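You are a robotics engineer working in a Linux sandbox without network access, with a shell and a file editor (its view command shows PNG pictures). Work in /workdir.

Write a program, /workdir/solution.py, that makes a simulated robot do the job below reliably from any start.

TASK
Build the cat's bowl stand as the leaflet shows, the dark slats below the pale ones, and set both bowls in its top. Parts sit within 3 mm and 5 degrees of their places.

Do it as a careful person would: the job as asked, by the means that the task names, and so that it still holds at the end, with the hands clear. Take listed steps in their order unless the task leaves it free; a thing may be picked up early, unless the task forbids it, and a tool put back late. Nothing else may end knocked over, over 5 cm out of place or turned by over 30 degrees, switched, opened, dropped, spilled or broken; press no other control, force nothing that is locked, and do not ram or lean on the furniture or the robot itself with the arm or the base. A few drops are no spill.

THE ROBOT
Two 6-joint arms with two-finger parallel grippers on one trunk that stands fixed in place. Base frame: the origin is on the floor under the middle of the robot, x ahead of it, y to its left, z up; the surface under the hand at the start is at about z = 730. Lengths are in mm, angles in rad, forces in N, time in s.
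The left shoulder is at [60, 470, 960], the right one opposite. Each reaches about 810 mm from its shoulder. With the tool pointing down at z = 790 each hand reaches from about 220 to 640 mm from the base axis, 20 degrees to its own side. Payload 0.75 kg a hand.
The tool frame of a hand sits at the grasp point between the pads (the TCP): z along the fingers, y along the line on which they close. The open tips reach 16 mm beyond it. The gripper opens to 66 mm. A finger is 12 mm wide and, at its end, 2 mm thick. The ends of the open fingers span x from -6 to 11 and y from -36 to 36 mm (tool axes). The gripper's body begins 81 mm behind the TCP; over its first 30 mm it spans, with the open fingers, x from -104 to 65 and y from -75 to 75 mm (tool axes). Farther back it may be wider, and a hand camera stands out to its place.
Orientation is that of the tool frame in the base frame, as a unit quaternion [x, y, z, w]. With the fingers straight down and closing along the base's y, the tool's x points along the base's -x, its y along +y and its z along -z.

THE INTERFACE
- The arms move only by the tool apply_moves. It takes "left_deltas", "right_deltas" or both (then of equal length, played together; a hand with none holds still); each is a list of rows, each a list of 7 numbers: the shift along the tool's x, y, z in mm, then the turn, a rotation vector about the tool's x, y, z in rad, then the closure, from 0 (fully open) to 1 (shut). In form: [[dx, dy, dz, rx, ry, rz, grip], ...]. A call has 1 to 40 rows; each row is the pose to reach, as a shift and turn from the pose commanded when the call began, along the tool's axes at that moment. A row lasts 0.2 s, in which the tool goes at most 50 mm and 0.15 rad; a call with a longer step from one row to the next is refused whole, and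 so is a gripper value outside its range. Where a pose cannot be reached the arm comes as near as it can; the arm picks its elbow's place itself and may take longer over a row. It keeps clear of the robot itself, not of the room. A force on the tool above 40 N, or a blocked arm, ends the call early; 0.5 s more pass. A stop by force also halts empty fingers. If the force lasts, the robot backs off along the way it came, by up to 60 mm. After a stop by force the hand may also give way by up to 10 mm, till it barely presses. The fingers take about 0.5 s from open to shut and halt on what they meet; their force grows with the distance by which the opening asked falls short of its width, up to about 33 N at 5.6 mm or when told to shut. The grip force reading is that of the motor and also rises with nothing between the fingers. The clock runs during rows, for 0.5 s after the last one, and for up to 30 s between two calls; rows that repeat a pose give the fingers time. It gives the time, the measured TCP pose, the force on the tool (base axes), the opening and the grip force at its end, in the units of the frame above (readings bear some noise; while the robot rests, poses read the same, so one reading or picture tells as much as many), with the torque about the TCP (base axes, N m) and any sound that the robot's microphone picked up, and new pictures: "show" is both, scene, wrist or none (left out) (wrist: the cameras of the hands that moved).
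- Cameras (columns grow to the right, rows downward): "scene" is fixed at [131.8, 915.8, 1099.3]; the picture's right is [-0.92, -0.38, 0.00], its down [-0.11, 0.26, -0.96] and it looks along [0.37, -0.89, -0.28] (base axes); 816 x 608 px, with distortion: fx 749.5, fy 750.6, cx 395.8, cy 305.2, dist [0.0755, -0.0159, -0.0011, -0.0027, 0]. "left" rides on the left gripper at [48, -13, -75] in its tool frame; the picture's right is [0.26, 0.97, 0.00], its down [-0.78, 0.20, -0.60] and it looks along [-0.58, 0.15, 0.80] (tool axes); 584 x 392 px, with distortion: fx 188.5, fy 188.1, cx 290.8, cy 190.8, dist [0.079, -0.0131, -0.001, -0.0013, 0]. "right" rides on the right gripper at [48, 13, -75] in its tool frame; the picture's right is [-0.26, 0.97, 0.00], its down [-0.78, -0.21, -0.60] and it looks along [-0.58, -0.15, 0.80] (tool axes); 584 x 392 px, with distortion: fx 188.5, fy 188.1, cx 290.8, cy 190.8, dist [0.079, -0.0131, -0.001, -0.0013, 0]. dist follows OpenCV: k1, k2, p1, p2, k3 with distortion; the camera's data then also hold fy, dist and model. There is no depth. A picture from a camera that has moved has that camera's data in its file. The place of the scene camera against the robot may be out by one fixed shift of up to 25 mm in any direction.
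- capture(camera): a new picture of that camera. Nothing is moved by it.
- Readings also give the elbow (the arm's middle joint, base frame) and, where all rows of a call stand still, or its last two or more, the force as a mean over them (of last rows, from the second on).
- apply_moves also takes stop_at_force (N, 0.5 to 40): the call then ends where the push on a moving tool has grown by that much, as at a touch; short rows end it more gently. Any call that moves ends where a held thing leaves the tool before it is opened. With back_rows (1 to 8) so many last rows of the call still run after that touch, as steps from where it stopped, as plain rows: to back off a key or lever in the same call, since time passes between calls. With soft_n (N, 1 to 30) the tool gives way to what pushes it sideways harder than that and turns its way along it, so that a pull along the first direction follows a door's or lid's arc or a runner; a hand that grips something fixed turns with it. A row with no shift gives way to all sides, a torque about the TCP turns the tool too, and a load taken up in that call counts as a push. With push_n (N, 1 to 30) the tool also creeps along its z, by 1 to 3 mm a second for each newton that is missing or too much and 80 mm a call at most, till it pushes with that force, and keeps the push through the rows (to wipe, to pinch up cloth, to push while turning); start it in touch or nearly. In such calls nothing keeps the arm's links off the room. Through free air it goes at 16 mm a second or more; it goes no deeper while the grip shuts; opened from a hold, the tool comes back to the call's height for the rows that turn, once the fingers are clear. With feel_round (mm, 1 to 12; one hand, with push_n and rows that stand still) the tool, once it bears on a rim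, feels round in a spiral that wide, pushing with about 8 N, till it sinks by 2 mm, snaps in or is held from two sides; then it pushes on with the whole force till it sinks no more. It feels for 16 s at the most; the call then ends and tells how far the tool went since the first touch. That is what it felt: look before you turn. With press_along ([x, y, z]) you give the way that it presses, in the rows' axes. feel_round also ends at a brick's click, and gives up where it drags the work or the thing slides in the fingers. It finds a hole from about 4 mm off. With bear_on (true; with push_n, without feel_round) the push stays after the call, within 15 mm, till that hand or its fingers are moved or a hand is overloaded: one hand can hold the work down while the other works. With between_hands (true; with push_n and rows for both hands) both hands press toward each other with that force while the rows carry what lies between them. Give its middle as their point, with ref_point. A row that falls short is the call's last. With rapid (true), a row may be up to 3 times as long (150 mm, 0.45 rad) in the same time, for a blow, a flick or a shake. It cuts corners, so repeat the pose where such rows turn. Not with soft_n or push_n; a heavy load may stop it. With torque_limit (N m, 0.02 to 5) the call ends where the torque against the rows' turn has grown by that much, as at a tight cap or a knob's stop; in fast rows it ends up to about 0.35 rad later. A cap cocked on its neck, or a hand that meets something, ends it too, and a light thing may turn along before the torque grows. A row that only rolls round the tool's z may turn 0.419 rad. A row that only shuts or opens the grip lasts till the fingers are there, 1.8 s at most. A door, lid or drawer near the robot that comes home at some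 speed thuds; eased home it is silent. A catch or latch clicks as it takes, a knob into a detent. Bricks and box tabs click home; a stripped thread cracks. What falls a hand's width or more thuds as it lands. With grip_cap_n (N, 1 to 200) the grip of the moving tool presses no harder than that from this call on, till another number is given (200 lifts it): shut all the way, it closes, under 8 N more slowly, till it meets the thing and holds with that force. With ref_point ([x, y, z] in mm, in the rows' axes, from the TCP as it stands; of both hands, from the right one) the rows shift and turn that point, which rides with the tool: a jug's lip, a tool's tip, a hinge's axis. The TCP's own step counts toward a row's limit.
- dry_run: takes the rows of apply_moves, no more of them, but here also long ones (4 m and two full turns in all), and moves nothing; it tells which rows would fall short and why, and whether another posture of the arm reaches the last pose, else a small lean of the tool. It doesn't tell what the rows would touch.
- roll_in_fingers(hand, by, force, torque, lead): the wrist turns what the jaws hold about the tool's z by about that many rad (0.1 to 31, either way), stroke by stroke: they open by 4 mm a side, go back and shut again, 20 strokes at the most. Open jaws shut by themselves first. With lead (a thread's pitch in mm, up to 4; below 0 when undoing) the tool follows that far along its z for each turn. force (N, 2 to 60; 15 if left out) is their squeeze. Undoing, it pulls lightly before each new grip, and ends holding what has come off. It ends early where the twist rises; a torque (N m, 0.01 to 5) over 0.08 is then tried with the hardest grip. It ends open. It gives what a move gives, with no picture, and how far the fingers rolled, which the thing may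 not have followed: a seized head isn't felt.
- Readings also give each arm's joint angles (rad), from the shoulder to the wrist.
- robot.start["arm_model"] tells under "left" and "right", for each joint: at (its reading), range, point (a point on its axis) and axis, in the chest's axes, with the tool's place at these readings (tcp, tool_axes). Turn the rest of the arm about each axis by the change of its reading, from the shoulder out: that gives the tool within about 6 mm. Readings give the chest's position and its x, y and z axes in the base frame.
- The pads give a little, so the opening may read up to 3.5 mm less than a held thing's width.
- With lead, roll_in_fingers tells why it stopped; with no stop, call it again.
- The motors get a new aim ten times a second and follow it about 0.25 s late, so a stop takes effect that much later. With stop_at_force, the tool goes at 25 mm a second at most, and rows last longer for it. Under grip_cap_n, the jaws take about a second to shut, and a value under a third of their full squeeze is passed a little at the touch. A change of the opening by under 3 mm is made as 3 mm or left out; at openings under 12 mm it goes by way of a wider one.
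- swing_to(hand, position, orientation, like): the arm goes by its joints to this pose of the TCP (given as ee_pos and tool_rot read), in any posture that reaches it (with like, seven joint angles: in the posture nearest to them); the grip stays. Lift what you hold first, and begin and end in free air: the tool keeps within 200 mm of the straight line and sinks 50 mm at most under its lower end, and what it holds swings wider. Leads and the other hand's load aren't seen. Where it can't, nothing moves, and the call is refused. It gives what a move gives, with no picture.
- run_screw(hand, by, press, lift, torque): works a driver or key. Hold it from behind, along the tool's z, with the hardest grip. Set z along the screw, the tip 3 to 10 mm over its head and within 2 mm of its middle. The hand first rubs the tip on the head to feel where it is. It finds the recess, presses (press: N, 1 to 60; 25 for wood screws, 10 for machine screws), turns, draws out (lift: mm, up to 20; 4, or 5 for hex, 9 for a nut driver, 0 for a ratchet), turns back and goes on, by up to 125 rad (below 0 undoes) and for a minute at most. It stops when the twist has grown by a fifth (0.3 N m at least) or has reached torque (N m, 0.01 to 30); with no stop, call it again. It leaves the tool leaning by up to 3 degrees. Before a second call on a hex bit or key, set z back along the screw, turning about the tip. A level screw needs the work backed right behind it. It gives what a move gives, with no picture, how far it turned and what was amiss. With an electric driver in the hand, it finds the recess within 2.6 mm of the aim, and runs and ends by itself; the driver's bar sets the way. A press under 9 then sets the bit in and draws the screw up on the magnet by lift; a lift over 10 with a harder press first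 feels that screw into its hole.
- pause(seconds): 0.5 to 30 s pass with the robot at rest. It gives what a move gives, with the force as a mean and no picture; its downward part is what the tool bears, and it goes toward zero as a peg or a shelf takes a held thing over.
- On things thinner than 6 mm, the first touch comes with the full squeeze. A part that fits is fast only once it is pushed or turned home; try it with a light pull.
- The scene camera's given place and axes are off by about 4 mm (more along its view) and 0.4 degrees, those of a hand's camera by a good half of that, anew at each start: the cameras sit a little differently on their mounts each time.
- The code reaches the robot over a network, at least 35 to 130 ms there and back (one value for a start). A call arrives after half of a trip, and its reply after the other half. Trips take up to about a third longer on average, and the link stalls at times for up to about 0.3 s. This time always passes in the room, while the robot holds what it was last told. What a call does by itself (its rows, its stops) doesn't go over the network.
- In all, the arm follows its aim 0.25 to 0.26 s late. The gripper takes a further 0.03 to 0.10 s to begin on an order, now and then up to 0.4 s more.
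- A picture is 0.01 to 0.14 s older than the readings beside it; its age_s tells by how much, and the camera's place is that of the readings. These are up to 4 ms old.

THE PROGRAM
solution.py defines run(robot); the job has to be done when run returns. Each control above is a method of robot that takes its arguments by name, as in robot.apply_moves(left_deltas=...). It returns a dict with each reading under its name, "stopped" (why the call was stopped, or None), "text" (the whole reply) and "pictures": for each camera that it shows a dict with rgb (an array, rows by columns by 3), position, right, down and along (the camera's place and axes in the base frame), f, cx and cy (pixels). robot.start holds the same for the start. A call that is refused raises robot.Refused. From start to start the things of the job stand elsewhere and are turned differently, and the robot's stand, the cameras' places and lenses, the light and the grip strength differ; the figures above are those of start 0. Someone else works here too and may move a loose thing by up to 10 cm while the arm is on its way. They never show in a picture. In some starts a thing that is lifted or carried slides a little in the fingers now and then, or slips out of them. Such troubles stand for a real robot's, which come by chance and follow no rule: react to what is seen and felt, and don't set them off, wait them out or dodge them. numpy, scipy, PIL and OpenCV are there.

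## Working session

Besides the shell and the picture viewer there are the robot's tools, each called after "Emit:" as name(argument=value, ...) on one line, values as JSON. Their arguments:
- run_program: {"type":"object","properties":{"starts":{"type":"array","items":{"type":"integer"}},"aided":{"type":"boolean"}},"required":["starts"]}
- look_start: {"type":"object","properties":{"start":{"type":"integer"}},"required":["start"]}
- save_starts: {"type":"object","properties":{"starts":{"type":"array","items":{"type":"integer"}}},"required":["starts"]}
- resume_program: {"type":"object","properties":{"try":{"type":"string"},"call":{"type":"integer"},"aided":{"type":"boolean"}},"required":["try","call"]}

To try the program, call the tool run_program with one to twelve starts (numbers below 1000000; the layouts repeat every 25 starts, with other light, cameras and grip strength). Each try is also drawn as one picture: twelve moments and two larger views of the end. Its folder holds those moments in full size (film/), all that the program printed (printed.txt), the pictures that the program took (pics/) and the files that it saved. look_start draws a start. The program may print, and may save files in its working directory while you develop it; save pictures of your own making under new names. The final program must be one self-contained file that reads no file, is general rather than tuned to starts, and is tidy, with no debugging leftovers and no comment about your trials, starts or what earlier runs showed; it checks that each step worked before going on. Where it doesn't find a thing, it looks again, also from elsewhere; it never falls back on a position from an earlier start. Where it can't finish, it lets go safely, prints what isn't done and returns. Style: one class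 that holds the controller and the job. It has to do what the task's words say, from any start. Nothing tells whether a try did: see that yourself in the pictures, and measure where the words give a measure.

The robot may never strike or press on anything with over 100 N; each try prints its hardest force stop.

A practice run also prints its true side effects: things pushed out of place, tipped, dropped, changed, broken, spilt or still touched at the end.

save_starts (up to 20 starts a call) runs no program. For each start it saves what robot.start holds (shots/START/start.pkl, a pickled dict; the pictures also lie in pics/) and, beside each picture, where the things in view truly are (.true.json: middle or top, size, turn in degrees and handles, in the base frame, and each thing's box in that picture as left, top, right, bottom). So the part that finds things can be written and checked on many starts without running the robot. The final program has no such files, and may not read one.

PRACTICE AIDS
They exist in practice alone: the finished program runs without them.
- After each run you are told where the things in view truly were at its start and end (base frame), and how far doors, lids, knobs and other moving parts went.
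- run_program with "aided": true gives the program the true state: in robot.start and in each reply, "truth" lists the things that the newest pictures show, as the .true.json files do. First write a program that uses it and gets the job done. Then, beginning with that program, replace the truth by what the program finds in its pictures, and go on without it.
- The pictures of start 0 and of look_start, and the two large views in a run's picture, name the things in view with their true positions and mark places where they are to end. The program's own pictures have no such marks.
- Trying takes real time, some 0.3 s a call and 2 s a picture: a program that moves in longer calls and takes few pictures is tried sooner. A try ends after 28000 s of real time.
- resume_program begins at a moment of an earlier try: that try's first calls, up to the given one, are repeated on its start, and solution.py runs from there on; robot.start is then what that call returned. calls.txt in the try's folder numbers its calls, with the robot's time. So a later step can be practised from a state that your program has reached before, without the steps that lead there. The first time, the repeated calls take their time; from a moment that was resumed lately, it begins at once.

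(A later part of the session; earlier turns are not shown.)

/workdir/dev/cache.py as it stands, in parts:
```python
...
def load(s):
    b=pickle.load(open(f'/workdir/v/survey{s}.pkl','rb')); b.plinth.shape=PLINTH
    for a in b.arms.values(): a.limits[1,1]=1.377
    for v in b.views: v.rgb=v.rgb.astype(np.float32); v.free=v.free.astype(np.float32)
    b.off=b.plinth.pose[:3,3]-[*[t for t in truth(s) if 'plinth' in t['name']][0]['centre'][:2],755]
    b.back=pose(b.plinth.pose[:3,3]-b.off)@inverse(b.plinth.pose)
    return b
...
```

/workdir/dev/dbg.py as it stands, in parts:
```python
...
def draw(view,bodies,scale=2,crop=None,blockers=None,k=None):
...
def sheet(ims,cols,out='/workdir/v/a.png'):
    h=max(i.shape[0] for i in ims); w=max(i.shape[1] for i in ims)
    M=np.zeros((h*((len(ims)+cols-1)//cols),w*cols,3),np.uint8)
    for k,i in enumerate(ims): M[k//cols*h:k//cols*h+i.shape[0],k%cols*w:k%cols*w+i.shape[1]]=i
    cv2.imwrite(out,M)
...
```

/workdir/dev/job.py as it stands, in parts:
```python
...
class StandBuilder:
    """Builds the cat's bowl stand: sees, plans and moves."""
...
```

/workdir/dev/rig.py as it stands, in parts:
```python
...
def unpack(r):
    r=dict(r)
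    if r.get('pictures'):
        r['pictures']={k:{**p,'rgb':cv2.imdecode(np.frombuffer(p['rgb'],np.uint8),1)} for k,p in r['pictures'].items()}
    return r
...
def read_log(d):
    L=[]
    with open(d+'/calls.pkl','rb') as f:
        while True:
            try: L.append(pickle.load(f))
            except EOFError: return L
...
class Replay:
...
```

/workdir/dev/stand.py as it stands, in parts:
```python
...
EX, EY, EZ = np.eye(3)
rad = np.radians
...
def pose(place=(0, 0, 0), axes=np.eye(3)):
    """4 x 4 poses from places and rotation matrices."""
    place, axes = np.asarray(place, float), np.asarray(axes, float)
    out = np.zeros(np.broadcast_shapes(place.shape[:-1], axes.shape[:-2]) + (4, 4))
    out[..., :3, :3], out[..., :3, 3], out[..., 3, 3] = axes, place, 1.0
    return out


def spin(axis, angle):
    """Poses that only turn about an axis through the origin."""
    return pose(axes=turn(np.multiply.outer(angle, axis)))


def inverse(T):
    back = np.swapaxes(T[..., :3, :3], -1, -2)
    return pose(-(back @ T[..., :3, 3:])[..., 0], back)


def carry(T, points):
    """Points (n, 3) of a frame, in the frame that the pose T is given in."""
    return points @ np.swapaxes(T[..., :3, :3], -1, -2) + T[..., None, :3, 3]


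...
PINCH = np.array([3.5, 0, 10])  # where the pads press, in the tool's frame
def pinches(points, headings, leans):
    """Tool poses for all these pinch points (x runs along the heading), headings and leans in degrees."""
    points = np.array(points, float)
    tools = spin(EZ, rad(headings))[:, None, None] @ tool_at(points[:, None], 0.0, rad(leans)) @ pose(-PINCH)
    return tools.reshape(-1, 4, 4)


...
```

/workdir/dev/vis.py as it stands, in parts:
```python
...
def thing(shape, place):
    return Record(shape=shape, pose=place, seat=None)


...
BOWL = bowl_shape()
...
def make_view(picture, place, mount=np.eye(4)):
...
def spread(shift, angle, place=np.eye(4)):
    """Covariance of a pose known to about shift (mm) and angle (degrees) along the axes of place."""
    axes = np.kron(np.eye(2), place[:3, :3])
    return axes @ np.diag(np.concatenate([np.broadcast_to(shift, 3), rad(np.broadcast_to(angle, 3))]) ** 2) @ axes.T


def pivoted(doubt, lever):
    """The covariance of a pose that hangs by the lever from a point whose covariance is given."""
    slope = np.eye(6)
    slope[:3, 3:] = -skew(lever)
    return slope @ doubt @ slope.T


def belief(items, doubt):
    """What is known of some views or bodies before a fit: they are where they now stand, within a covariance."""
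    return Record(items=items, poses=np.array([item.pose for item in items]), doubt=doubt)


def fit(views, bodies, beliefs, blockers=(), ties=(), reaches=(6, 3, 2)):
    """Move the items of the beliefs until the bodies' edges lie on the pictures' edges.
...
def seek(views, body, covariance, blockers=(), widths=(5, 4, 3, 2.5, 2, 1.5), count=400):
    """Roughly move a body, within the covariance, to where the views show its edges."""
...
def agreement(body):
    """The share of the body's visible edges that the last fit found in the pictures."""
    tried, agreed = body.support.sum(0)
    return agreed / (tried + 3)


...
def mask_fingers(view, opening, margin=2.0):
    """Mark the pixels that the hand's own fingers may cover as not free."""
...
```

```bash
cd /workdir/dev; sed -n 341,660p vis.py
```

```text
                back = np.kron(np.eye(2), view.pose[:3, :3].T)
                lever = np.eye(6)
                lever[:3, 3:] = -skew(body.pose[:3, 3] - view.pose[:3, 3])
                add([(body, back), (view, -back @ lever)], np.linalg.inv(doubt), gap(held, inverse(view.pose) @ body.pose))
            for view, body, found in pairs:
                world = carry(body.pose, found.points)
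                moved = np.sum((pixels(view, world + np.vstack([np.zeros(3), 0.01 * np.eye(3)])[:, None]) - found.at)
                               * found.across, -1)
                slope = np.clip((moved[1:] - moved[0]).T / 0.01, -20, 20)
                errors = found.offset - moved[0][:, None]
                belief = found.strength * np.exp(-0.5 * (errors / width) ** 2)
                total = belief.sum(1)
                found.error = (belief * errors).sum(1) / np.maximum(total, 1e-9)
                found.agree = total / (total + 0.25)
                found.slopes = [(body, np.hstack([slope, np.cross(world - body.pose[:3, 3], slope)])),
                                (view, -np.hstack([slope, np.cross(world - view.pose[:3, 3], slope)]))]
                add(found.slopes, found.weight * found.agree / width ** 2, found.error)
            step = np.linalg.solve(normal, pull)
            for item in loose:
                item.pose = nudge(item.pose, step[slot[id(item)]])
    for body in bodies:
        body.support = np.zeros((len(views), 2))
    for view, body, found in pairs:
        body.support[[view is other for other in views]] = found.weight.sum(), found.weight @ np.minimum(found.agree / 0.65, 1)
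    left = np.linalg.inv(normal)
    for known in beliefs:
        rows = slice(slot[id(known.items[0])].start, slot[id(known.items[-1])].stop)
        known.left = left[rows, rows]


# ---------------------------------------------------------------- searching

def edge_distances(view):
    """For 16 ways from bright to dark, each pixel's distance to the nearest such edge."""
    if not hasattr(view, 'distances'):
        smooth = np.sqrt(cv2.GaussianBlur(view.rgb, (0, 0), 0.8) + 10) * 16
        dx, dy = (cv2.Sobel(smooth, cv2.CV_32F, *order) for order in ((1, 0), (0, 1)))
        edge = (cv2.Canny(dx.astype(np.int16), dy.astype(np.int16), 30, 55, L2gradient=True) > 0) & (view.free > 0)
        way = np.arctan2(-dy.sum(2), -dx.sum(2)) * 8 / np.pi
        view.distances = np.stack([
            np.minimum(4 * cv2.distanceTransform((~(edge & (np.abs((way - k + 8) % 16 - 8) < 1))).astype(np.uint8),
                                                 cv2.DIST_L2, 3), 255).astype(np.uint8) for k in range(16)])
    return view.distances


def match(view, local, points, outward, signed, width):
    """How near points lie to the picture's edges, for many poses (local: body in camera).

    outward is a step from each point along its edge, with the face on its left in the
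    picture. Returns a closeness from 0 to 1 and whether the point is in the picture.
    """
    distances = edge_distances(view)
    local = local.astype(np.float32)
    at = project(view, carry(local, points.astype(np.float32)))
    way = project(view, carry(local, (points + outward).astype(np.float32))) - at
    bins = np.round(np.arctan2(-way[..., 0], way[..., 1]) * 8 / np.pi).astype(int) % 16
    u = np.clip(at[..., 0] + 0.5, 0, view.free.shape[1] - 1).astype(int)
    v = np.clip(at[..., 1] + 0.5, 0, view.free.shape[0] - 1).astype(int)
    distance = np.minimum(distances[bins, v, u], np.where(signed, 255, distances[bins ^ 8, v, u]))
    seen = view.free[v, u] > 0
    return seen / (1 + (distance / np.float32(4 * width)) ** 2), seen


def template(view, body, blockers=(), most=160):
    """The body's visible edge points, as match takes them."""
    found = edge_points(view, body, blockers)
    rows = np.unique(np.linspace(0, len(found.at) - 1, min(most, len(found.at))).astype(int))
    points, ends = found.points[rows], body.shape.edges[found.row[rows]]
    along = 0.5 * unit(ends[:, 1] - ends[:, 0])
    way = pixels(view, carry(body.pose, points + along)) - found.at[rows]
    along *= np.sign(np.sum(way[:, ::-1] * (1, -1) * found.across[rows], 1))[:, None]
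    return points, along, found.lit[rows] & (body.shape.kind == 'pale')


def anneal(score, covariance, widths, count=600):
    """The step with the best score(steps, width), by sampling ever nearer to the best ones."""
    random = np.random.default_rng(0)
    information = np.linalg.pinv(covariance)
    best = random.multivariate_normal(np.zeros(len(covariance)), covariance, count, method='eigh')
    best[0] = 0
    for width in widths:
        scatter = np.cov(best.T) * 0.4 + covariance * 1e-4
        steps = np.vstack([best, best[random.integers(len(best), size=count)] +
                           random.multivariate_normal(np.zeros(len(covariance)), scatter, count, method='eigh')])
        scores = score(steps, width) - 0.5 * np.einsum('ni,ij,nj->n', steps, information, steps)
        best = steps[np.argsort(-scores)[:count // 15]]
    return best[0]


def aim(view, bodies, covariance, widths=(8, 6, 5, 4, 3, 2.5, 2, 1.5)):
    """Roughly find the pose of a view, near where it is believed to be, from known bodies."""
    parts = [(body, template(view, body, bodies, 120)) for body in bodies]
    points = np.vstack([carry(body.pose, part[0]) for body, part in parts])
    along = np.vstack([part[1] @ body.pose[:3, :3].T for body, part in parts])
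    signed = np.concatenate([part[2] for _, part in parts])

    def score(steps, width):
        near, seen = match(view, inverse(nudge(view.pose, steps) @ view.mount), points, along, signed, width)
        return np.sum(near + 0.35 * ~seen, 1)

    if len(points):
        view.pose = nudge(view.pose, anneal(score, covariance, widths))


def sweep(views, shape, height, area, yaws, count, cell=2.5, width=2.0, attitude=np.eye(4)):
    """The likeliest poses of a shape that rests with its upper face level at this height, best first."""
    xs, ys = np.arange(*area[0], cell), np.arange(*area[1], cell)
    grid = np.stack(np.meshgrid(xs, ys, [height], indexing='ij'), -1).reshape(-1, 3).astype(np.float32)
    near, seen = np.zeros((16, len(grid)), np.float32), np.zeros(len(grid), np.float32)
    for view in views:
        at = pixels(view, grid)
        rows = np.flatnonzero(sample(view.free, at) > 0.99)
        at = at[rows]
        dx, dy = (pixels(view, grid[rows] + way) - at for way in (EX, EY))
        u, v = np.round(at).astype(int).T
        sharp = np.minimum(np.sqrt(np.abs(dx[:, 0] * dy[:, 1] - dx[:, 1] * dy[:, 0])), 1)
        for k in range(16):
            way = np.cos(k * np.pi / 8) * dx + np.sin(k * np.pi / 8) * dy
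            bins = np.round(np.arctan2(way[:, 0], -way[:, 1]) * 8 / np.pi).astype(int) % 16
            distance = edge_distances(view)[bins, v, u]
            if shape.kind != 'pale':
                distance = np.minimum(distance, edge_distances(view)[bins ^ 8, v, u])
            near[k, rows] += sharp / (1 + (distance / (4 * width)) ** 2)
        seen[rows] += sharp
    pad = int(np.linalg.norm(shape.bounds[1]) / cell) + 2
    near = np.pad((near / (seen + 0.2)).reshape(16, len(xs), len(ys)), ((0, 0), (pad, pad), (pad, pad)))
    edges = carry(attitude, shape.edges)
    level = edges[:, :2, 2].max()
    edges = edges[(edges[:, :2, 2] > level - 0.1).all(1)]
    edges[:, :2] = np.where(np.einsum('ni,ni->n', np.cross(edges[:, 1] - edges[:, 0], EZ), edges[:, 2] + edges[:, 3])
                            [:, None, None] > 0, edges[:, :2], edges[:, 1::-1])
    along = edges[:, 1] - edges[:, 0]
    points = np.vstack([edges[:, 0] + share * along for share in (0.25, 0.75)])
    along = np.vstack([along, along])
    weights = np.sqrt(np.linalg.norm(along, axis=1))
    best, best_yaw = np.zeros((len(xs), len(ys)), np.float32), np.zeros((len(xs), len(ys)))
    for yaw in yaws:
        cells = np.round(carry(spin(EZ, yaw), points)[:, :2] / cell).astype(int) + pad
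        bins = np.round((np.arctan2(along[:, 1], along[:, 0]) + yaw) * 8 / np.pi).astype(int) % 16
        total = np.zeros_like(best)
        for (i, j), k, weight in zip(cells, bins, (weights / weights.sum()).astype(np.float32)):
            total += weight * near[k, i:i + len(xs), j:j + len(ys)]
        best_yaw[total > best] = yaw
        best = np.maximum(best, total)
    peaks = np.argwhere(best >= cv2.dilate(best, np.ones((9, 9), np.uint8)))
    peaks = peaks[np.argsort(-best[tuple(peaks.T)])[:count]]
    return [pose([xs[i], ys[j], height - level]) @ spin(EZ, best_yaw[i, j]) @ attitude for i, j in peaks]


def seek(views, body, covariance, blockers=(), widths=(5, 4, 3, 2.5, 2, 1.5), count=400):
    """Roughly move a body, within the covariance, to where the views show its edges."""
    parts = [(view, template(view, body, blockers, 90)) for view in views]

    def score(steps, width):
        poses, total = nudge(body.pose, steps), np.zeros(len(steps))
        for view, part in parts:
            if len(part[0]):
                near, seen = match(view, inverse(view.pose @ view.mount) @ poses, *part, width)
                total += np.sum(near + 0.35 * ~seen, 1)
        return total

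    body.pose = nudge(body.pose, anneal(score, covariance, widths, count))


def best_views(views, body, count, blockers=()):
    """The views that show most of the body."""
    shown = np.array([len(edge_points(view, body, blockers).at) for view in views])
    return [views[k] for k in np.argsort(-shown)[:count] if shown[k] > 0.15 * shown.max()]


def face_colour(views, body, blockers=()):
    """The median colour of a slab's upper face."""
    local = np.stack(np.meshgrid(*[np.linspace(-0.6, 0.6, 5)] * 3), -1).reshape(-1, 3)
    up = np.argmax(np.abs(body.pose[2, :3]))
    local[:, up] = np.sign(body.pose[2, up])
    points, colours = carry(body.pose, local * body.shape.bounds[1]), [np.zeros((1, 3))]
    for view in views:
        at = pixels(view, points)
        hidden = blocked((view.pose @ view.mount)[:3, 3], points, [b for b in blockers if b is not body] + view.robot)
        colours.append(sample(view.rgb, at)[(sample(view.free, at) > 0.99) & ~hidden])
    return np.median(np.vstack(colours), 0)


def orange(view):
    """Where the picture has the colour of the legs' wood."""
    if not hasattr(view, 'orange'):
        red, green, blue = np.log(cv2.GaussianBlur(view.rgb, (0, 0), 0.7) + 8).transpose(2, 0, 1)
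        view.orange = (np.clip((red - green - 0.2) / 0.1, 0, 1) * np.clip((green - blue - 0.2) / 0.1, 0, 1)).astype(np.float32)
    return view.orange


def orange_rods(views, area, floor, count, blockers=(), cell=5.0):
    """Poses, with z along the rod, where the views agree on something orange of a leg's size."""
    low = np.array([area[0][0], area[1][0], floor + 1])
    size = (np.array([area[0][1], area[1][1], floor + 125]) - low) // cell
    grid = (np.stack(np.indices(size.astype(int)), -1) * cell + low).astype(np.float32)
    votes, seen = np.zeros((2,) + grid.shape[:3], np.float32)
    sights = []
    for view in views:
        at = pixels(view, grid)
        free = sample(view.free, at) > 0.99
        sights.append((view, free, sample(orange(view), at) * free))
        votes += sights[-1][2]
    maybe = votes > 1.2
    for view, free, vote in sights:
        hidden = blocked((view.pose @ view.mount)[:3, 3], grid[maybe], list(blockers) + view.robot)
        seen[maybe] += np.where(hidden, vote[maybe], free[maybe])
    filled = np.clip((votes / (seen + 0.3) - 0.45) / 0.35, 0, 1) * maybe
    tilts = [(0, 0)] + [(tilt, heading) for tilt in (50, 64, 77, 90) for heading in range(0, 360 - 180 * (tilt == 90), 15)]
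    turns = np.array([spin(EZ, rad(heading)) @ spin(EY, rad(tilt)) for tilt, heading in tilts])
    core = np.array([(*at, z) for z in np.linspace(-28, 28, 5) for at in circle(9, count=6)] + [(0, 0, -40), (0, 0, 40)] * 3)
    shell = np.array([(*at, z) for z in (-25, 0, 25) for at in circle(26, count=6)] + [(0, 0, -58), (0, 0, 58)] * 2)

    def share(centres, points):
        cells = np.round((centres[:, None, None] + carry(turns, points) - low) / cell).astype(int)
        inside = ((cells >= 0) & (cells < size)).all(-1)
        return (filled[tuple(np.moveaxis(cells * inside[..., None], -1, 0))] * inside).mean(-1)

    def take_out(place):
        local = carry(inverse(place), grid)
        filled[(np.hypot(local[..., 0], local[..., 1]) < 24) & (np.abs(local[..., 2]) < 52)] = 0

    for body in blockers:
        if body.shape is LEG:
            take_out(body.pose)
    rods = []
    for _ in range(count):
        dense = uniform_filter(filled, 3)
        centres = grid[dense > max(0.75 * dense.max(), 0.25)]
        centres = centres[::len(centres) // 1200 + 1]
        if len(centres):
            score = share(centres, core) - 0.5 * share(centres, shell)
            i, k = np.unravel_index(np.argmax(score), score.shape)
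            rods.append(shifted(turns[k], centres[i]))
            take_out(rods[-1])
    return rods


def agreement(body):
    """The share of the body's visible edges that the last fit found in the pictures."""
    tried, agreed = body.support.sum(0)
    return agreed / (tried + 3)


# ---------------------------------------------------------------- the gripper
# Sections of a finger: z, then its span in x and (outward from the pad) in y.

FINGER = np.array([(16, -3, 10, 0, 3), (-42, -19, 22, 5, 21), (-49, -21, 30, 6, 25), (-56, -23, 31, 7, 28),
                   (-61, -17, 23, 7, 27), (-81, -17, 23, 7, 27)], float)


def mask_fingers(view, opening, margin=2.0):
    """Mark the pixels that the hand's own fingers may cover as not free."""
    height, width = view.free.shape
    matrix = np.array([[view.f[0], 0, view.centre[0]], [0, view.f[1], view.centre[1]], [0, 0, 1]])
    grid = np.stack(np.meshgrid(np.arange(0, width + 8, 8.0), np.arange(0, height + 8, 8.0)), -1)
    rays = cv2.undistortPoints(grid.reshape(-1, 1, 2), matrix, view.dist).reshape(grid.shape).astype(np.float32)
    rays = sample(rays, np.stack(np.meshgrid(np.arange(width), np.arange(height)), -1) / 8)
    canvas = np.ones((1000, 1000), np.float32)
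    for side in (-1, 1):
        for pair in zip(FINGER, FINGER[1:]):
            corners = np.array([(x, side * (opening / 2 + y), z + margin * (z > 0))
                                for z, x0, x1, y0, y1 in pair
                                for x in (x0 - margin, x1 + margin) for y in (y0 - margin, y1 + margin)])
            local = carry(inverse(view.mount), corners)
            flat = local[:, :2] / np.maximum(local[:, 2:], 4) * 200 + 500
            cv2.fillConvexPoly(canvas, cv2.convexHull(np.round(flat).astype(np.int32)), 0)
    view.free *= sample(canvas, rays * 200 + 500) > 0.99


# Rail, the box on one side, the hand camera on the other, and the housing up to the wrist.
PALM = solid(((-28, 34), (-75, 75), (-111, -81)), ((-104, -28), (-28, 28), (-140, -81)),
             ((34, 65), (-27, 27), (-100, -66)), ((-32, 42), (-45, 45), (-225, -111)))
LINK = solid(((-45, 45), (-45, 45), (-30, 330)))
COLUMN = solid(((-90, 90), (-90, 90), (-300, 20)))


def hand_points(opening):
    """Points all over the hand, in the tool's frame."""
    points = [PALM.points]
    for z in np.concatenate([np.arange(16, -12, -4), np.arange(-12, -81, -7)]):
        x0, x1, y0, y1 = (np.interp(-z, -FINGER[:, 0], FINGER[:, k]) for k in range(1, 5))
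        points += [[(x, side * (opening / 2 + y), z)] for side in (-1, 1)
                   for x in np.linspace(x0, x1, int((x1 - x0) / 9) + 2) for y in np.linspace(y0, y1, int((y1 - y0) / 9) + 2)]
    return np.vstack(points)


def finger_shape(opening):
    """Both fingers as stacks of boxes."""
    boxes = []
    cuts = np.array([16, 8, 0, -12, -26, -42, -81])
    for high, low in zip(cuts, cuts[1:]):
        x0, x1, y0, y1 = (np.interp(-max(low + 2, -56), -FINGER[:, 0], FINGER[:, k]) for k in range(1, 5))
        boxes += [((x0, x1), sorted(side * (opening / 2 + np.array([y0 / 2, y1]))), (low, high)) for side in (-1, 1)]
    return solid(*boxes)


# ---------------------------------------------------------------- room to move
# A relief holds, for each square millimetre of the bench, the height of what stands there.

RELIEF_CORNER, RELIEF_SIZE = np.array([0, -800]), (1000, 1700)


def relief(things, ground, margin):
    """The things drawn over the ground's relief, all widened by the margin."""
    heights = np.zeros(RELIEF_SIZE, np.float32)
    hulls = [carry(item.pose, hull) for item in things for hull in item.shape.hulls]
    for hull in sorted(hulls, key=lambda hull: hull[:, 2].max()):
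        outline = cv2.convexHull(np.round(16 * (hull[:, :2] - RELIEF_CORNER))[:, ::-1].astype(np.int32))
        cv2.fillConvexPoly(heights, outline, hull[:, 2].max(), cv2.LINE_8, 4)
    kernel = cv2.getStructuringElement(cv2.MORPH_ELLIPSE if margin < 6 else cv2.MORPH_RECT, (2 * margin + 1,) * 2)
    return cv2.dilate(np.maximum(heights, ground), kernel)


def headroom(heights, poses, points):
    """For each pose, how far the lowest of its points stays above the relief."""
    world = carry(poses.astype(np.float32), points.astype(np.float32))
    i, j = (np.clip(world[..., k] - RELIEF_CORNER[k] + 0.5, 0, RELIEF_SIZE[k] - 1).astype(int) for k in (0, 1))
    return (world[..., 2] - heights[i, j]).min(-1)
```

```bash
cd /workdir/dev; cat see.py find.py tracer.py rig.py build.py t9.py dbg.py; ls ../runs/009_start7/ov | tail -30 | tr '\n' ' '
```

```text
    # ------------------------------------------------------------ seeing

    def picture(self, name):
        picture = self.robot.capture(camera=name)['pictures'][name]
        arm = self.arms.get(name)
        if arm is None:
            view = make_view(picture, self.scene_pose)
        else:
            arm.q = joints_for(arm, camera_pose(picture) @ inverse(arm.given_mount))[0]
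            view = make_view(picture, self.true_tool(arm), self.true_mount(arm))
            view.q = arm.q
            mask_fingers(view, arm.opening)
            arm.lens = arm.lens or view
        view.arm, view.rgb = arm, view.rgb * self.balance[name]
        view.robot = [link for other in self.arms.values() if other is not arm for link in self.links(other)]
        return view

    def viewpoints(self, arm, target, distance, headings, leans):
        """Tool poses from which the hand's camera sees the target clear of the fingers."""
        tools = tool_at((0, 0, 0), np.reshape(headings, (-1, 1)), np.reshape(leans, (1, -1))).reshape(-1, 4, 4)
        spot = arm.given_mount[:3, 3] + distance * unit([-0.2, 0.05 * arm.side, 1])
        return shifted(tools, target - tools[:, :3, :3] @ spot)

    def find_plinth(self, view):
        """The places where a fixed view may show the plinth, best first."""
        found = []
        for height in PLINTH_HEIGHT + np.array([-15, 0, 15]):
            for place in sweep([view], PLINTH, height, ((280, 780), (-300, 420)), rad(np.arange(-90, 90, 3)), 2, 4, 3):
                body = thing(PLINTH, place)
                known = belief([body], spread(8, (0.3, 0.3, 2)))
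                seek([view], body, known.doubt)
                fit([view], [body], [known])
                face = np.vstack([circle(radius, at, 12) for at in BOWL_HOLES for radius in (20, 40, 62)])
                grey = sample(view.rgb, pixels(view, carry(body.pose, np.insert(face, 2, 10, 1)))).mean(1)
                found.append((agreement(body) - np.mean(grey < 0.7 * np.percentile(grey, 80)), body.pose))
        return [pose([*place[:2, 3], PLINTH_HEIGHT - 10]) @ spin(EZ, turn_of(place)[2])
                for _, place in sorted(found, key=lambda item: -item[0])]

    def set_ground(self, floor):
        """The bare relief: the board, the robot's own trunk, and the leaflets that lean behind the plinth."""
        x, y = np.ogrid[:RELIEF_SIZE[0], :RELIEF_SIZE[1]]
        behind, aside = (row[0] * (x + RELIEF_CORNER[0]) + row[1] * (y + RELIEF_CORNER[1]) + row[3]
                         for row in inverse(self.plinth.pose)[:2])
        behind -= np.where(np.abs(aside) < 215, 106, 180)
        self.ground = np.where(x + RELIEF_CORNER[0] < 120, 1300, np.maximum(BOARD + 1.4 * behind, floor)).astype(np.float32)

    def scan(self, arm):
        """Pictures of this arm's side of the board, which also teach the arm its errors."""
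        views = []
        for x, y, heading, distance in SCAN:
            target = carry(self.plinth.pose, np.array([[x, arm.side * y, 0]]))[0]
            tools = self.viewpoints(arm, target, distance, rad(arm.side * heading), rad(np.arange(10, 50, 5)))
            tools = tools[self.reachable(arm, tools) & (headroom(self.heights(arm, 12), tools, self.bulk(arm)) > 15)]
            if len(tools):
                self.travel(arm, tools[0])
                views.append(self.picture(arm.name))
                self.locate(views[-1], [self.plinth])
        self.park(arm)
        return views

    def locate(self, view, bodies):
        """Find where a hand's view was taken from bodies at known places, and learn from it."""
        known = self.expect([view])
        aim(view, bodies, known.doubt)
        fit([view], bodies, [known], self.things, reaches=(4, 2))
        tried, agreed = sum(body.support[0] for body in bodies)
        if agreed > 0.45 * tried + 12:
            self.learn(known)
            return True
        view.pose = known.poses[0]
        return False

    def even_colours(self, name, views):
        """Take a camera's colour cast out, by the plinth's pale wood."""
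        gain = PALE_WOOD / np.maximum(face_colour(views, self.plinth), 100)
        self.balance[name] = (gain / gain[1]).astype(np.float32)
        for view in views:
            view.rgb = view.rgb * self.balance[name]

    def scan_all(self):
        for arm in self.arms.values():
            self.swing(arm, self.home(arm))
        self.scene = self.picture('scene')
        self.plinth = thing(PLINTH, self.find_plinth(self.scene)[0])
        self.set_ground(BOARD + 110)
        self.views = []
        for arm in self.arms.values():
            views = self.scan(arm)
            self.even_colours(arm.name, views)
            self.views += views

    def look(self, arms, subject=None, doubt=None, scene=False):
        """Take pictures, and fit them and the subject, which may be off by the doubt, to all that is known.

        For a held subject the doubt is that of the grip, in the tool's axes. Returns the views.
        """
        views = [self.picture(arm.name) for arm in arms] + ([self.picture('scene')] if scene else [])
        hands = [self.expect([view]) for view in views if view.arm]
        beliefs, ties = hands + [belief([view], spread(0.4, 0.03)) for view in views if not view.arm], []
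        if subject is not None:
            holder = next((view for view in views if view.arm and view.arm.held is subject), None)
            if holder:
                subject.pose = holder.pose @ holder.arm.in_hand
                doubt = pivoted(doubt, holder.arm.in_hand[:3, 3] - PINCH)
                ties = [(holder, subject, holder.arm.in_hand, doubt)]
                axes = np.kron(np.eye(2), holder.pose[:3, :3])
                doubt = axes @ doubt @ axes.T
            beliefs.append(belief([subject], spread(50, 50) if holder else doubt))
            if np.trace(doubt[:3, :3]) > 6:
                seek([holder] if holder else views, subject, doubt, self.things)
        rest = [body for body in self.things if body is not subject]
        beliefs += [belief([body], spread(0.3, 0.1) if among(body, (self.plinth, self.rack)) else
                           spread(0.5, 0.5) if body.seat else spread(1.5, 1)) for body in rest]
        fit(views, self.things, beliefs, ties=ties, reaches=(5, 3, 2))
        for body, known in zip(rest, beliefs[-len(rest):]):
            if body is not self.plinth and not body.seat:
                body.pose = known.poses[0]
        for known in hands:
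            view = known.items[0]
            self.learn(known)
            view.arm.bias = self.true_tool(view.arm) @ inverse(view.pose)
            if view.arm.held is subject is not None:
                view.arm.in_hand = inverse(view.pose) @ subject.pose
        return views

    def best_viewpoint(self, arm, body, target, distance):
        """A tool pose, clear of everything, from which the hand's camera sees much of the body round the target."""
        tools = self.viewpoints(arm, target, distance, rad(np.arange(0, 360, 20)), rad([0, 15, 30, 45]))
        tools = tools[self.reachable(arm, tools)]
        tools = tools[headroom(self.heights(arm, 30), tools, self.bulk(arm)) > 20]
        view, scores = Record(**vars(arm.lens)), []
        view.robot = self.links(self.other(arm))
        for view.pose in tools:
            points = carry(body.pose, edge_points(view, body, self.things).points)
            scores.append(np.sum(np.exp(-np.linalg.norm(points - target, axis=1) / 80)))
        return tools[np.argmax(scores)] if len(tools) else None
    # ------------------------------------------------------------ finding the parts

    def area(self):
        """Where on the bench parts may lie."""
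        x, y = self.plinth.pose[:2, 3]
        return (x - 300, x + 200), (y - 560, y + 520)

    def settle(self, views, body, doubt):
        """Move a roughly placed body onto its edges in the views; returns how well it agrees with them."""
        views, known = best_views(views, body, 7, self.things), belief([body], doubt)
        if not views:
            return 0.0
        seek(views[:5], body, doubt, self.things, (3, 2.5, 2, 1.5, 1.2))
        fit(views, [body], [known], self.things, reaches=(3, 2))
        return agreement(body)

    def turn_grooves(self, views, leg):
        """Turn a leg by quarters till its grooves lie where the views show them; returns the lead of the best."""
        views, options = best_views(views, leg, 7, self.things), []
        for quarter in range(4):
            option = thing(LEG, leg.pose @ spin(EZ, quarter * np.pi / 2))
            fit(views, [option], [belief([option], spread(1.5, 3))], [b for b in self.things if b is not leg], reaches=(2, 2))
            options.append((option.support.sum(0) @ (-0.4, 1), option))
        options.sort(key=lambda item: -item[0])
        leg.pose, leg.support = options[0][1].pose, options[0][1].support
        return options[0][0] - options[1][0]

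    def leg_candidates(self, views, count):
        for place in orange_rods(views, self.area(), BOARD, count, self.things):
            options = []
            for roll in rad([0, 30, 60]):
                leg = thing(LEG, place @ spin(EZ, roll))
                options.append((self.settle(views, leg, spread((2.5, 2.5, 4), (5, 5, 12), leg.pose)), leg))
            leg = max(options, key=lambda item: item[0])[1]
            self.turn_grooves(views, leg)
            yield self.settle(views, leg, spread(1.5, 3)), leg

    def slab_candidates(self, views, shape, count):
        for height, attitude, shift, angle in RESTS[shape.name]:
            yaws, tried = [0] if shape is BOWL else np.arange(0, np.pi, 5 / shape.bounds[1, 1]), []
            for place in sweep(views, shape, BOARD + height, self.area(), yaws, 60, attitude=attitude):
                body = thing(shape, place)
                if len(tried) < count and not any(overlap(body, other) for other in self.things + tried):
                    score = self.settle(views, body, spread(shift, angle, place))
                    red, green, _ = face_colour(views, body, self.things)
                    dark = green < 135 and red > 1.1 * green
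                    tried.append(body)
                    yield score * (among(shape, (TOP, BOWL)) or dark == (shape.kind == 'dark')), body

    def search(self, views, shape, count):
        """Add up to count bodies of this shape that the views show to the known things; returns them."""
        options = self.leg_candidates(views, count + 1) if shape is LEG else self.slab_candidates(views, shape, count + 3)
        found = []
        for score, body in sorted(options, key=lambda item: -item[0]):
            if len(found) < count and score > 0.5 and not any(overlap(body, other) for other in self.things):
                found.append(body)
                self.things.append(body)
                body.score = score
        return found

    def refit(self, views):
        """Fit all known things and the hands' views to each other, with the plinth as the fixed point."""
        hands = [self.expect(own) for arm in self.arms.values() for own in [[v for v in views if v.arm is arm]] if own]
        fit(views, self.things, hands + [belief([body], resting_doubt(body)) for body in self.things if body is not self.plinth],
            reaches=(4, 3, 2))
        for known in hands:
            self.learn(known)

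    def find_all(self):
        views = self.views
        self.things = [self.plinth]
        for shapes in ((RACK, TOP), KIT, KIT):
            for shape in shapes:
                missing = COUNT[shape.name] - sum(body.shape is shape for body in self.things)
                if missing:
                    self.search(views, shape, missing)
            for arm in self.arms.values():
                arm.doubt = np.diag(ARM_ERRORS ** 2) / 9
            self.refit(views)
            self.things = [body for body in self.things if body is self.plinth or agreement(body) > 0.55]
        self.rack = next(body for body in self.things if body.shape is RACK)
        self.set_ground(BOARD)
        self.scene = self.picture('scene')
        known = belief([self.scene], spread(12, 0.4))
        aim(self.scene, self.things, known.doubt)
        fit([self.scene], self.things, [known])
        self.scene_pose = self.scene.pose
        self.even_colours('scene', [self.scene])
import time, traceback, os
np.set_printoptions(precision=2,suppress=True,linewidth=200)
LOGF=[None]
def say(*a):
    s=' '.join(str(x) for x in a)
    if LOGF[0] is None: print(s)
    else: LOGF[0].write(s+'\n'); LOGF[0].flush()
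def g6(g): return '[%.1f %.1f %.1f|%.1f %.1f %.1f]'%(*g[:3],*np.degrees(g[3:]))
def tl(T): return 'h%d/l%d'%(np.degrees(np.arctan2(-T[0,1],T[1,1])),np.degrees(np.arctan2(-T[2,0],-T[2,2])))
def overlay(view,bodies,scale=2):
    im=np.clip(view.rgb,0,255).astype(np.uint8)[...,::-1].copy()
    im[view.free<0.5]=im[view.free<0.5]//4*3+np.array([40,0,0],np.uint8)
    im=cv2.resize(im,None,fx=scale,fy=scale,interpolation=cv2.INTER_CUBIC)
    for b in bodies:
        f=edge_points(view,b,bodies,spacing=4)
        if not len(f.at): continue
        f=find_steps(view,b,f,2); ok=((np.abs(f.offset)<0.7)*f.strength).max(1)>0
        for p,n,o in zip(f.at,f.across,ok):
            t=n[::-1]*(1,-1)*1.1; a=((p-t+.5)*scale-.5)*16; c=((p+t+.5)*scale-.5)*16
            cv2.line(im,tuple(int(x) for x in a),tuple(int(x) for x in c),(0,200,0) if o else (255,0,255),1,cv2.LINE_AA,4)
    return im
class Dev(StandBuilder):
    goal=None; out='.'
    def p(s,*a): say('#%d'%s.robot.n,*a)
    def send(s,arm,*a,**k):
        r=super().send(arm,*a,**k)
        if not r: s.p('STOPPED',arm.name,s.robot.last['stopped'])
        return r
    def travel(s,arm,goal):
        r=super().travel(arm,goal); g=gap(s.true_tool(arm),goal)
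        if np.abs(g[:3]).max()>4: s.p('travel',arm.name,goal[:3,3].round(),'MISS',g6(g))
        return r
    def glide(s,arm,goal,pace=12.0,free=True):
        r=super().glide(arm,goal,pace,free)
        if not free and goal[2,3]<s.z0.get(arm.name,0): s.p('  down',arm.name[0],g6(gap(s.true_tool(arm),goal)),'F',arm.force.round(0))
        return r
    z0={}
    def follow(s,arm,*a,**k):
        s.z0[arm.name]=s.true_tool(arm)[2,3]; return super().follow(arm,*a,**k)
    def home_in(s,arm,goal,points,tol):
        n=s.robot.n; m=lambda:np.abs((carry(goal,points)-carry(s.true_tool(arm),points))[:,:2]).max(); a=m()
        super().home_in(arm,goal,points,tol)
        if s.robot.n>n: s.p('  home_in %.1f>%.1f in %d'%(a,m(),s.robot.n-n))
    def set_grip(s,arm,o):
        super().set_grip(arm,o)
        if o==0: s.p('  shut %.1f'%arm.opening)
    def look(s,arms,subject=None,doubt=None,scene=False,**k):
        held=[a for a in arms if a.held is subject is not None]
        before=held[0].in_hand.copy() if held else subject.pose.copy() if subject else None; pl=s.plinth.pose.copy()
        views=super().look(arms,subject,doubt,scene,**k)
        t='  look '+''.join(v.arm.name[0] if v.arm else 's' for v in views)
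        if subject is not None:
            t+=' %s %.2f n=%s %s %s'%(subject.shape.name,agreement(subject),subject.support[:,0].round().astype(int),'hand' if held else 'moved',g6(gap(held[0].in_hand if held else subject.pose,before)))
            if s.goal is not None: t+=' to goal '+g6(gap(subject.pose,where(s.goal)))
        t+=' bias %.1f'%np.linalg.norm((arms[0].bias@s.true_tool(arms[0])-s.true_tool(arms[0]))[:3,3])
        if np.abs(gap(s.plinth.pose,pl)[:3]).max()>.5: t+=' PLINTH '+g6(gap(s.plinth.pose,pl))
        s.p(t)
        os.makedirs(s.out+'/ov',exist_ok=True)
        for v in views: cv2.imwrite(s.out+'/ov/%03d%s.jpg'%(s.robot.n,v.arm.name[0] if v.arm else 's'),overlay(v,s.things),[cv2.IMWRITE_JPEG_QUALITY,88])
        return views
    def pick(s,part,move):
        s.goal=None; s.p('PICK',part.shape.name,part.pose[:3,3].round(),move.arm.name,carry(move.grasp,PINCH[None])[0].round(),tl(part.pose@move.twin@move.grasp),'cost %.1f open %d'%(move.cost,move.opening),'for',move.goal.name)
        return super().pick(part,move)
    def put(s,arm,goal,lift):
        s.goal=goal; s.p('PUT',goal.name,where(goal)[:3,3].round(),tl(where(goal)@inverse(arm.in_hand)),'lift %.0f'%lift)
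        try: return super().put(arm,goal,lift)
        finally: s.goal=None
def dev_run(robot,main):
    LOGF[0]=open('trace.txt','w'); t=time.time()
    b=Dev(Logged(robot))
    try: getattr(b,main)()
    except Exception: say(traceback.format_exc()); print(traceback.format_exc()[-300:])
    print('real %.0f s'%(time.time()-t))
"""Development wrapper: logs calls and replies (pictures as PNG bytes), and replays them."""
import pickle, copy, cv2, numpy as np
def pack(r):
    r=dict(r)
    if r.get('pictures'):
        r['pictures']={k:{**p,'rgb':cv2.imencode('.png',np.asarray(p['rgb']),[cv2.IMWRITE_PNG_COMPRESSION,1])[1].tobytes()} for k,p in r['pictures'].items()}
    return r
def unpack(r):
    r=dict(r)
    if r.get('pictures'):
        r['pictures']={k:{**p,'rgb':cv2.imdecode(np.frombuffer(p['rgb'],np.uint8),1)} for k,p in r['pictures'].items()}
    return r
class Logged:
    def __init__(s,robot):
        s._r=robot; s.start=robot.start; s.Refused=robot.Refused; s._f=open('calls.pkl','wb'); s.n=0; s.last=robot.start
        pickle.dump(('start',{},pack(robot.start)),s._f)
    def __getattr__(s,name):
        def call(**k):
            try: r=getattr(s._r,name)(**k)
            except s.Refused as e:
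                pickle.dump((name,k,str(e)),s._f); s._f.flush(); raise
            s.n+=1; s.last=r
            pickle.dump((name,k,pack(r)),s._f); s._f.flush(); return r
        return call
def read_log(d):
    L=[]
    with open(d+'/calls.pkl','rb') as f:
        while True:
            try: L.append(pickle.load(f))
            except EOFError: return L
class End(BaseException): pass
class Replay:
    class Refused(Exception): pass
    def __init__(s,d,stop=None):
        s.L=read_log(d); s.start=unpack(s.L[0][2]); s.n=0; s.stop=stop; s.last=s.start
    def __getattr__(s,name):
        def call(**k):
            if s.n+1>=len(s.L) or s.n==s.stop: raise End()
            s.n+=1; nm,kk,r=s.L[s.n]
            if nm!=name or (name=='capture' and kk!=k): raise End(f'diverged at {s.n}: {nm} vs {name}')
            if isinstance(r,str): raise s.Refused(r)
            s.last=r
            return unpack(r)
        return call
"""python build.py [final | dev [MAIN]]: joins the pieces into dev/stand.py and writes solution.py"""
import sys,os,re
D='/workdir/dev/'
def text(n):
    s=open(D+n).read()
    return re.sub(r'^(from \S+ import .*|import \S+( as \S+)?)\n','',s,flags=re.M).strip('\n')+'\n'
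HEAD=open(D+'head.txt').read()
body=HEAD+'\n'+text('geo.py')+'\n\n'+text('vis.py')+'\n\n'+''.join(text(n)+'\n\n' for n in ('plan.py',) if os.path.exists(D+n))+text('job.py')+''.join('\n'+text(n) for n in ('see.py','find.py','work.py') if os.path.exists(D+n))
open(D+'stand.py','w').write(body)
mode=sys.argv[1] if len(sys.argv)>1 else ''
if mode=='final':
    open('/workdir/solution.py','w').write(body+'\n\ndef run(robot):\n    StandBuilder(robot).build()\n')
elif mode=='dev':
    open('/workdir/solution.py','w').write(body+'\n\n'+open(D+'rig.py').read()+'\n'+open(D+'tracer.py').read()+'\ndef run(robot):\n    dev_run(robot,%r)\n'%(sys.argv[2] if len(sys.argv)>2 else 'build'))
import sys,time; sys.path.insert(0,'/workdir/dev')
from dbg import *
from rig import *
def replay(d,main='scan_all',cls=StandBuilder,stop=None):
    b=cls(Replay(d,stop))
    try: getattr(b,main)()
    except End as e: print('end',e)
    return b
if __name__=='__main__':
    b=replay('runs/007_start14')
    sheet([draw(v,[b.plinth],1,(0,0,584,290)) for v in b.views[9:]],3)
from stand import *
import pickle
def draw(view,bodies,scale=2,crop=None,blockers=None,k=None):
    im=np.clip(view.rgb,0,255).astype(np.uint8)[...,::-1].copy()
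    im[view.free<0.5]=im[view.free<0.5]//2+np.array([60,0,0],np.uint8)
    im=cv2.resize(im,None,fx=scale,fy=scale,interpolation=cv2.INTER_CUBIC)
    for b in bodies:
        f=find_steps(view,b,edge_points(view,b,bodies if blockers is None else blockers,spacing=4),2)
        ok=((np.abs(f.offset)<0.7)*f.strength).max(1)>0 if len(f.at) else []
        for p,n,o in zip(f.at,f.across,ok):
            t=n[::-1]*(1,-1)*1.2
            a=((p-t+.5)*scale-.5)*16; c=((p+t+.5)*scale-.5)*16
            cv2.line(im,tuple(int(x) for x in a),tuple(int(x) for x in c),(0,200,0) if o else (255,0,255),1,cv2.LINE_AA,4)
    if crop is not None:
        im=im[int(crop[1]*scale):int(crop[3]*scale),int(crop[0]*scale):int(crop[2]*scale)]
    return im
def sheet(ims,cols,out='/workdir/v/a.png'):
    h=max(i.shape[0] for i in ims); w=max(i.shape[1] for i in ims)
    M=np.zeros((h*((len(ims)+cols-1)//cols),w*cols,3),np.uint8)
    for k,i in enumerate(ims): M[k//cols*h:k//cols*h+i.shape[0],k%cols*w:k%cols*w+i.shape[1]]=i
    cv2.imwrite(out,M)
np.set_printoptions(precision=2,suppress=True,linewidth=200)
507s.jpg 509l.jpg 517l.jpg 523l.jpg 523r.jpg 523s.jpg 532l.jpg 532r.jpg 532s.jpg 544l.jpg 544r.jpg 544s.jpg 547r.jpg 554r.jpg 558r.jpg 558s.jpg 569r.jpg 569s.jpg 571r.jpg 578r.jpg 583r.jpg 583s.jpg 594r.jpg 594s.jpg 597l.jpg 603l.jpg 607l.jpg 607s.jpg 618l.jpg 618s.jpg 
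```

```bash
cd /workdir; cat > dev/ovs.py <<'E'
import sys,cv2,numpy as np
"""ovs.py RUN cols scale name[:x0,y0,x1,y1] ..."""
run,cols,sc=sys.argv[1],int(sys.argv[2]),float(sys.argv[3]); ims=[]
import glob
run=glob.glob('/workdir/runs/'+run+'*')[0]
for n in sys.argv[4:]:
    n,*c=n.split(':'); im=cv2.imread(f'{run}/ov/{n}.jpg')
    if c: x0,y0,x1,y1=map(int,c[0].split(',')); im=im[y0:y1,x0:x1]
    im=cv2.resize(im,None,fx=sc,fy=sc,interpolation=cv2.INTER_AREA); cv2.putText(im,n,(4,16),0,.55,(0,255,255),2); ims.append(im)
h=max(i.shape[0] for i in ims); w=max(i.shape[1] for i in ims)
M=np.zeros((h*((len(ims)+cols-1)//cols),w*cols,3),np.uint8)
for k,i in enumerate(ims): M[k//cols*h:k//cols*h+i.shape[0],k%cols*w:k%cols*w+i.shape[1]]=i
cv2.imwrite('/workdir/v/a.png',M)
E
python dev/ovs.py 009 2 0.6 547r 554r 578r 603l 558s:400,350,1568,1134 607s:400,350,1568,1134
```

```text
(no output)
```

View /workdir/v/a.png

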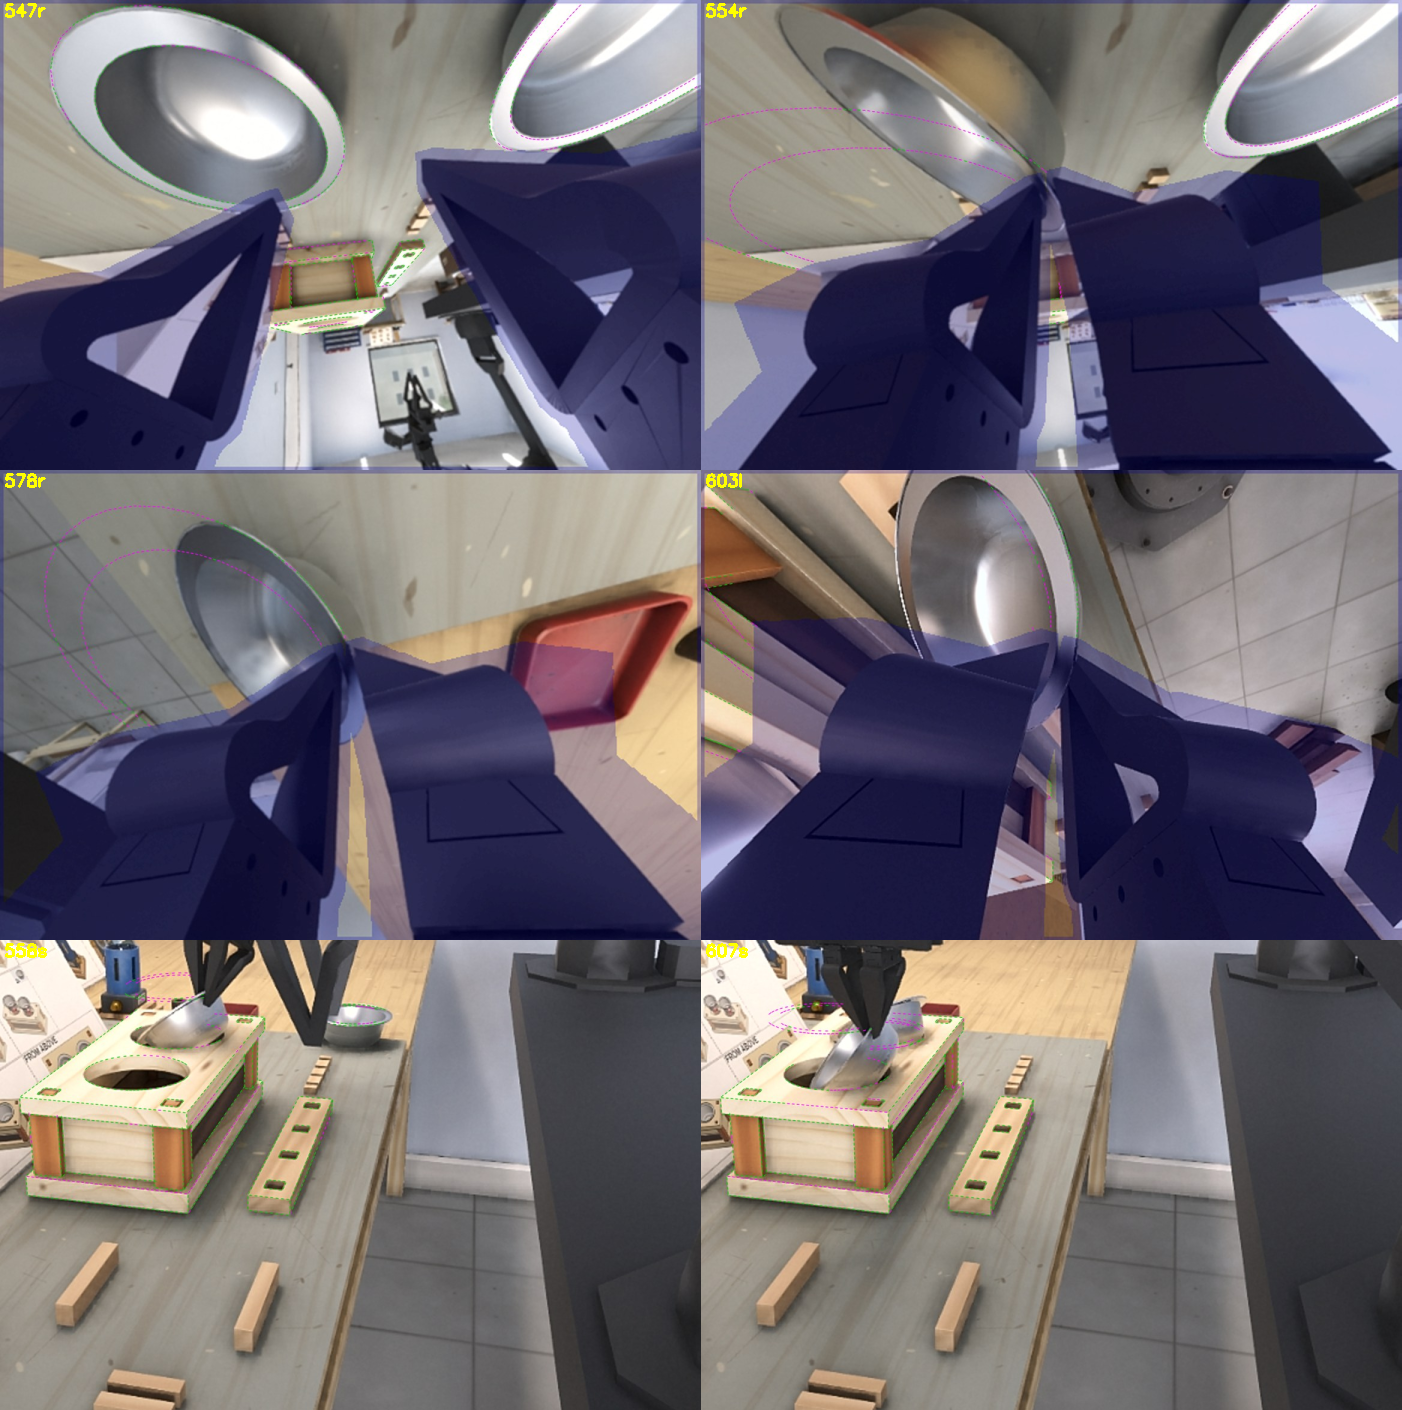

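```bash
cd /workdir/dev; cat > t16.py <<'E'
from t9 import *
L=read_log('../runs/009_start7')
b=StandBuilder(Replay('../runs/009_start7'))
def handview(n,name):
    # last opening
    for k in range(n,0,-1):
        if name+'_opening' in L[k][2]: op=L[k][2][name+'_opening']; break
    pic=unpack(L[n][2])['pictures'][name]; arm=b.arms[name]
    v=make_view(pic,np.eye(4),arm.given_mount); mask_fingers(v,op); return v,op
ims=[]
for n,name,y,lean in ((554,'right',-1,28),(558,'right',-1,28),(578,'right',-1,0),(583,'right',-1,0),(603,'left',1,0),(607,'left',1,0)):
    v,op=handview(n,name); best=None
    for side in (-1,1):
      for ln in (lean,):
        for tilt in (25,35,45,55):
            g=pinches([(0,51*side,-7)],[0],[ln])[0]
            T=pose(PINCH)@spin(EX,-side*rad(tilt))@pose(-PINCH)@inverse(g)
            body=thing(BOWL,T); d=pivoted(spread(3,8),T[:3,3]-PINCH); kn=belief([body],d)
            seek([v],body,d); fit([v],[body],[belief([body],pivoted(spread(5,10),T[:3,3]-PINCH))],reaches=(5,3,2))
            sc=body.support[0]@(-.4,1)
            if best is None or sc>best[0]: best=(sc,body)
    body=best[1]; G=inverse(body.pose)
    tips=carry(G,np.array([[3.5,s*op/2,z] for s in (-1,1) for z in (16,0)]))
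    print(n,op,'%.2f'%agreement(body),'centre',body.pose[:3,3],'axis',body.pose[:3,2],'tips r,z',np.c_[np.hypot(*tips[:,:2].T),tips[:,2]].ravel())
    ims.append(draw(v,[body],1.2,(0,0,584,260)))
sheet(ims,2)
E
python t16.py; python - <<'E'
import json
t=json.load(open('/workdir/shots/7/pics/000_scene.true.json'))
print([x for x in (t if isinstance(t,list) else t['things']) if 'bowl' in json.dumps(x)][:2])
E
```

```text
554 7.2 0.79 centre [ 20.8  -41.31  29.47] axis [-0.38 -0.59 -0.71] tips r,z [ 43.21  -5.96  50.6    5.42  48.92 -10.2   56.42   1.18]
[{'name': 'cat bowl', 'centre': [404.0, -366.0, 763.0], 'size': [117.0, 114.0, 43.0], 'yaw': 21.0, 'tilt': 0, 'foot_top_z': [742.0, 785.0], 'box': [460, 228, 527, 264]}, {'name': 'cat bowl', 'centre': [590.0, -323.0, 763.0], 'size': [117.0, 114.0, 43.0], 'yaw': -90.0, 'tilt': 0, 'foot_top_z': [742.0, 785.0], 'box': [352, 228, 419, 256]}]Traceback (most recent call last):
  File "/workdir/dev/t16.py", line 12, in <module>
    v,op=handview(n,name); best=None
         ~~~~~~~~^^^^^^^^
  File "/workdir/dev/t16.py", line 8, in handview
    pic=unpack(L[n][2])['pictures'][name]; arm=b.arms[name]
        ~~~~~~~~~~~~~~~~~~~~~~~~~~~^^^^^^
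KeyError: 'right'
```

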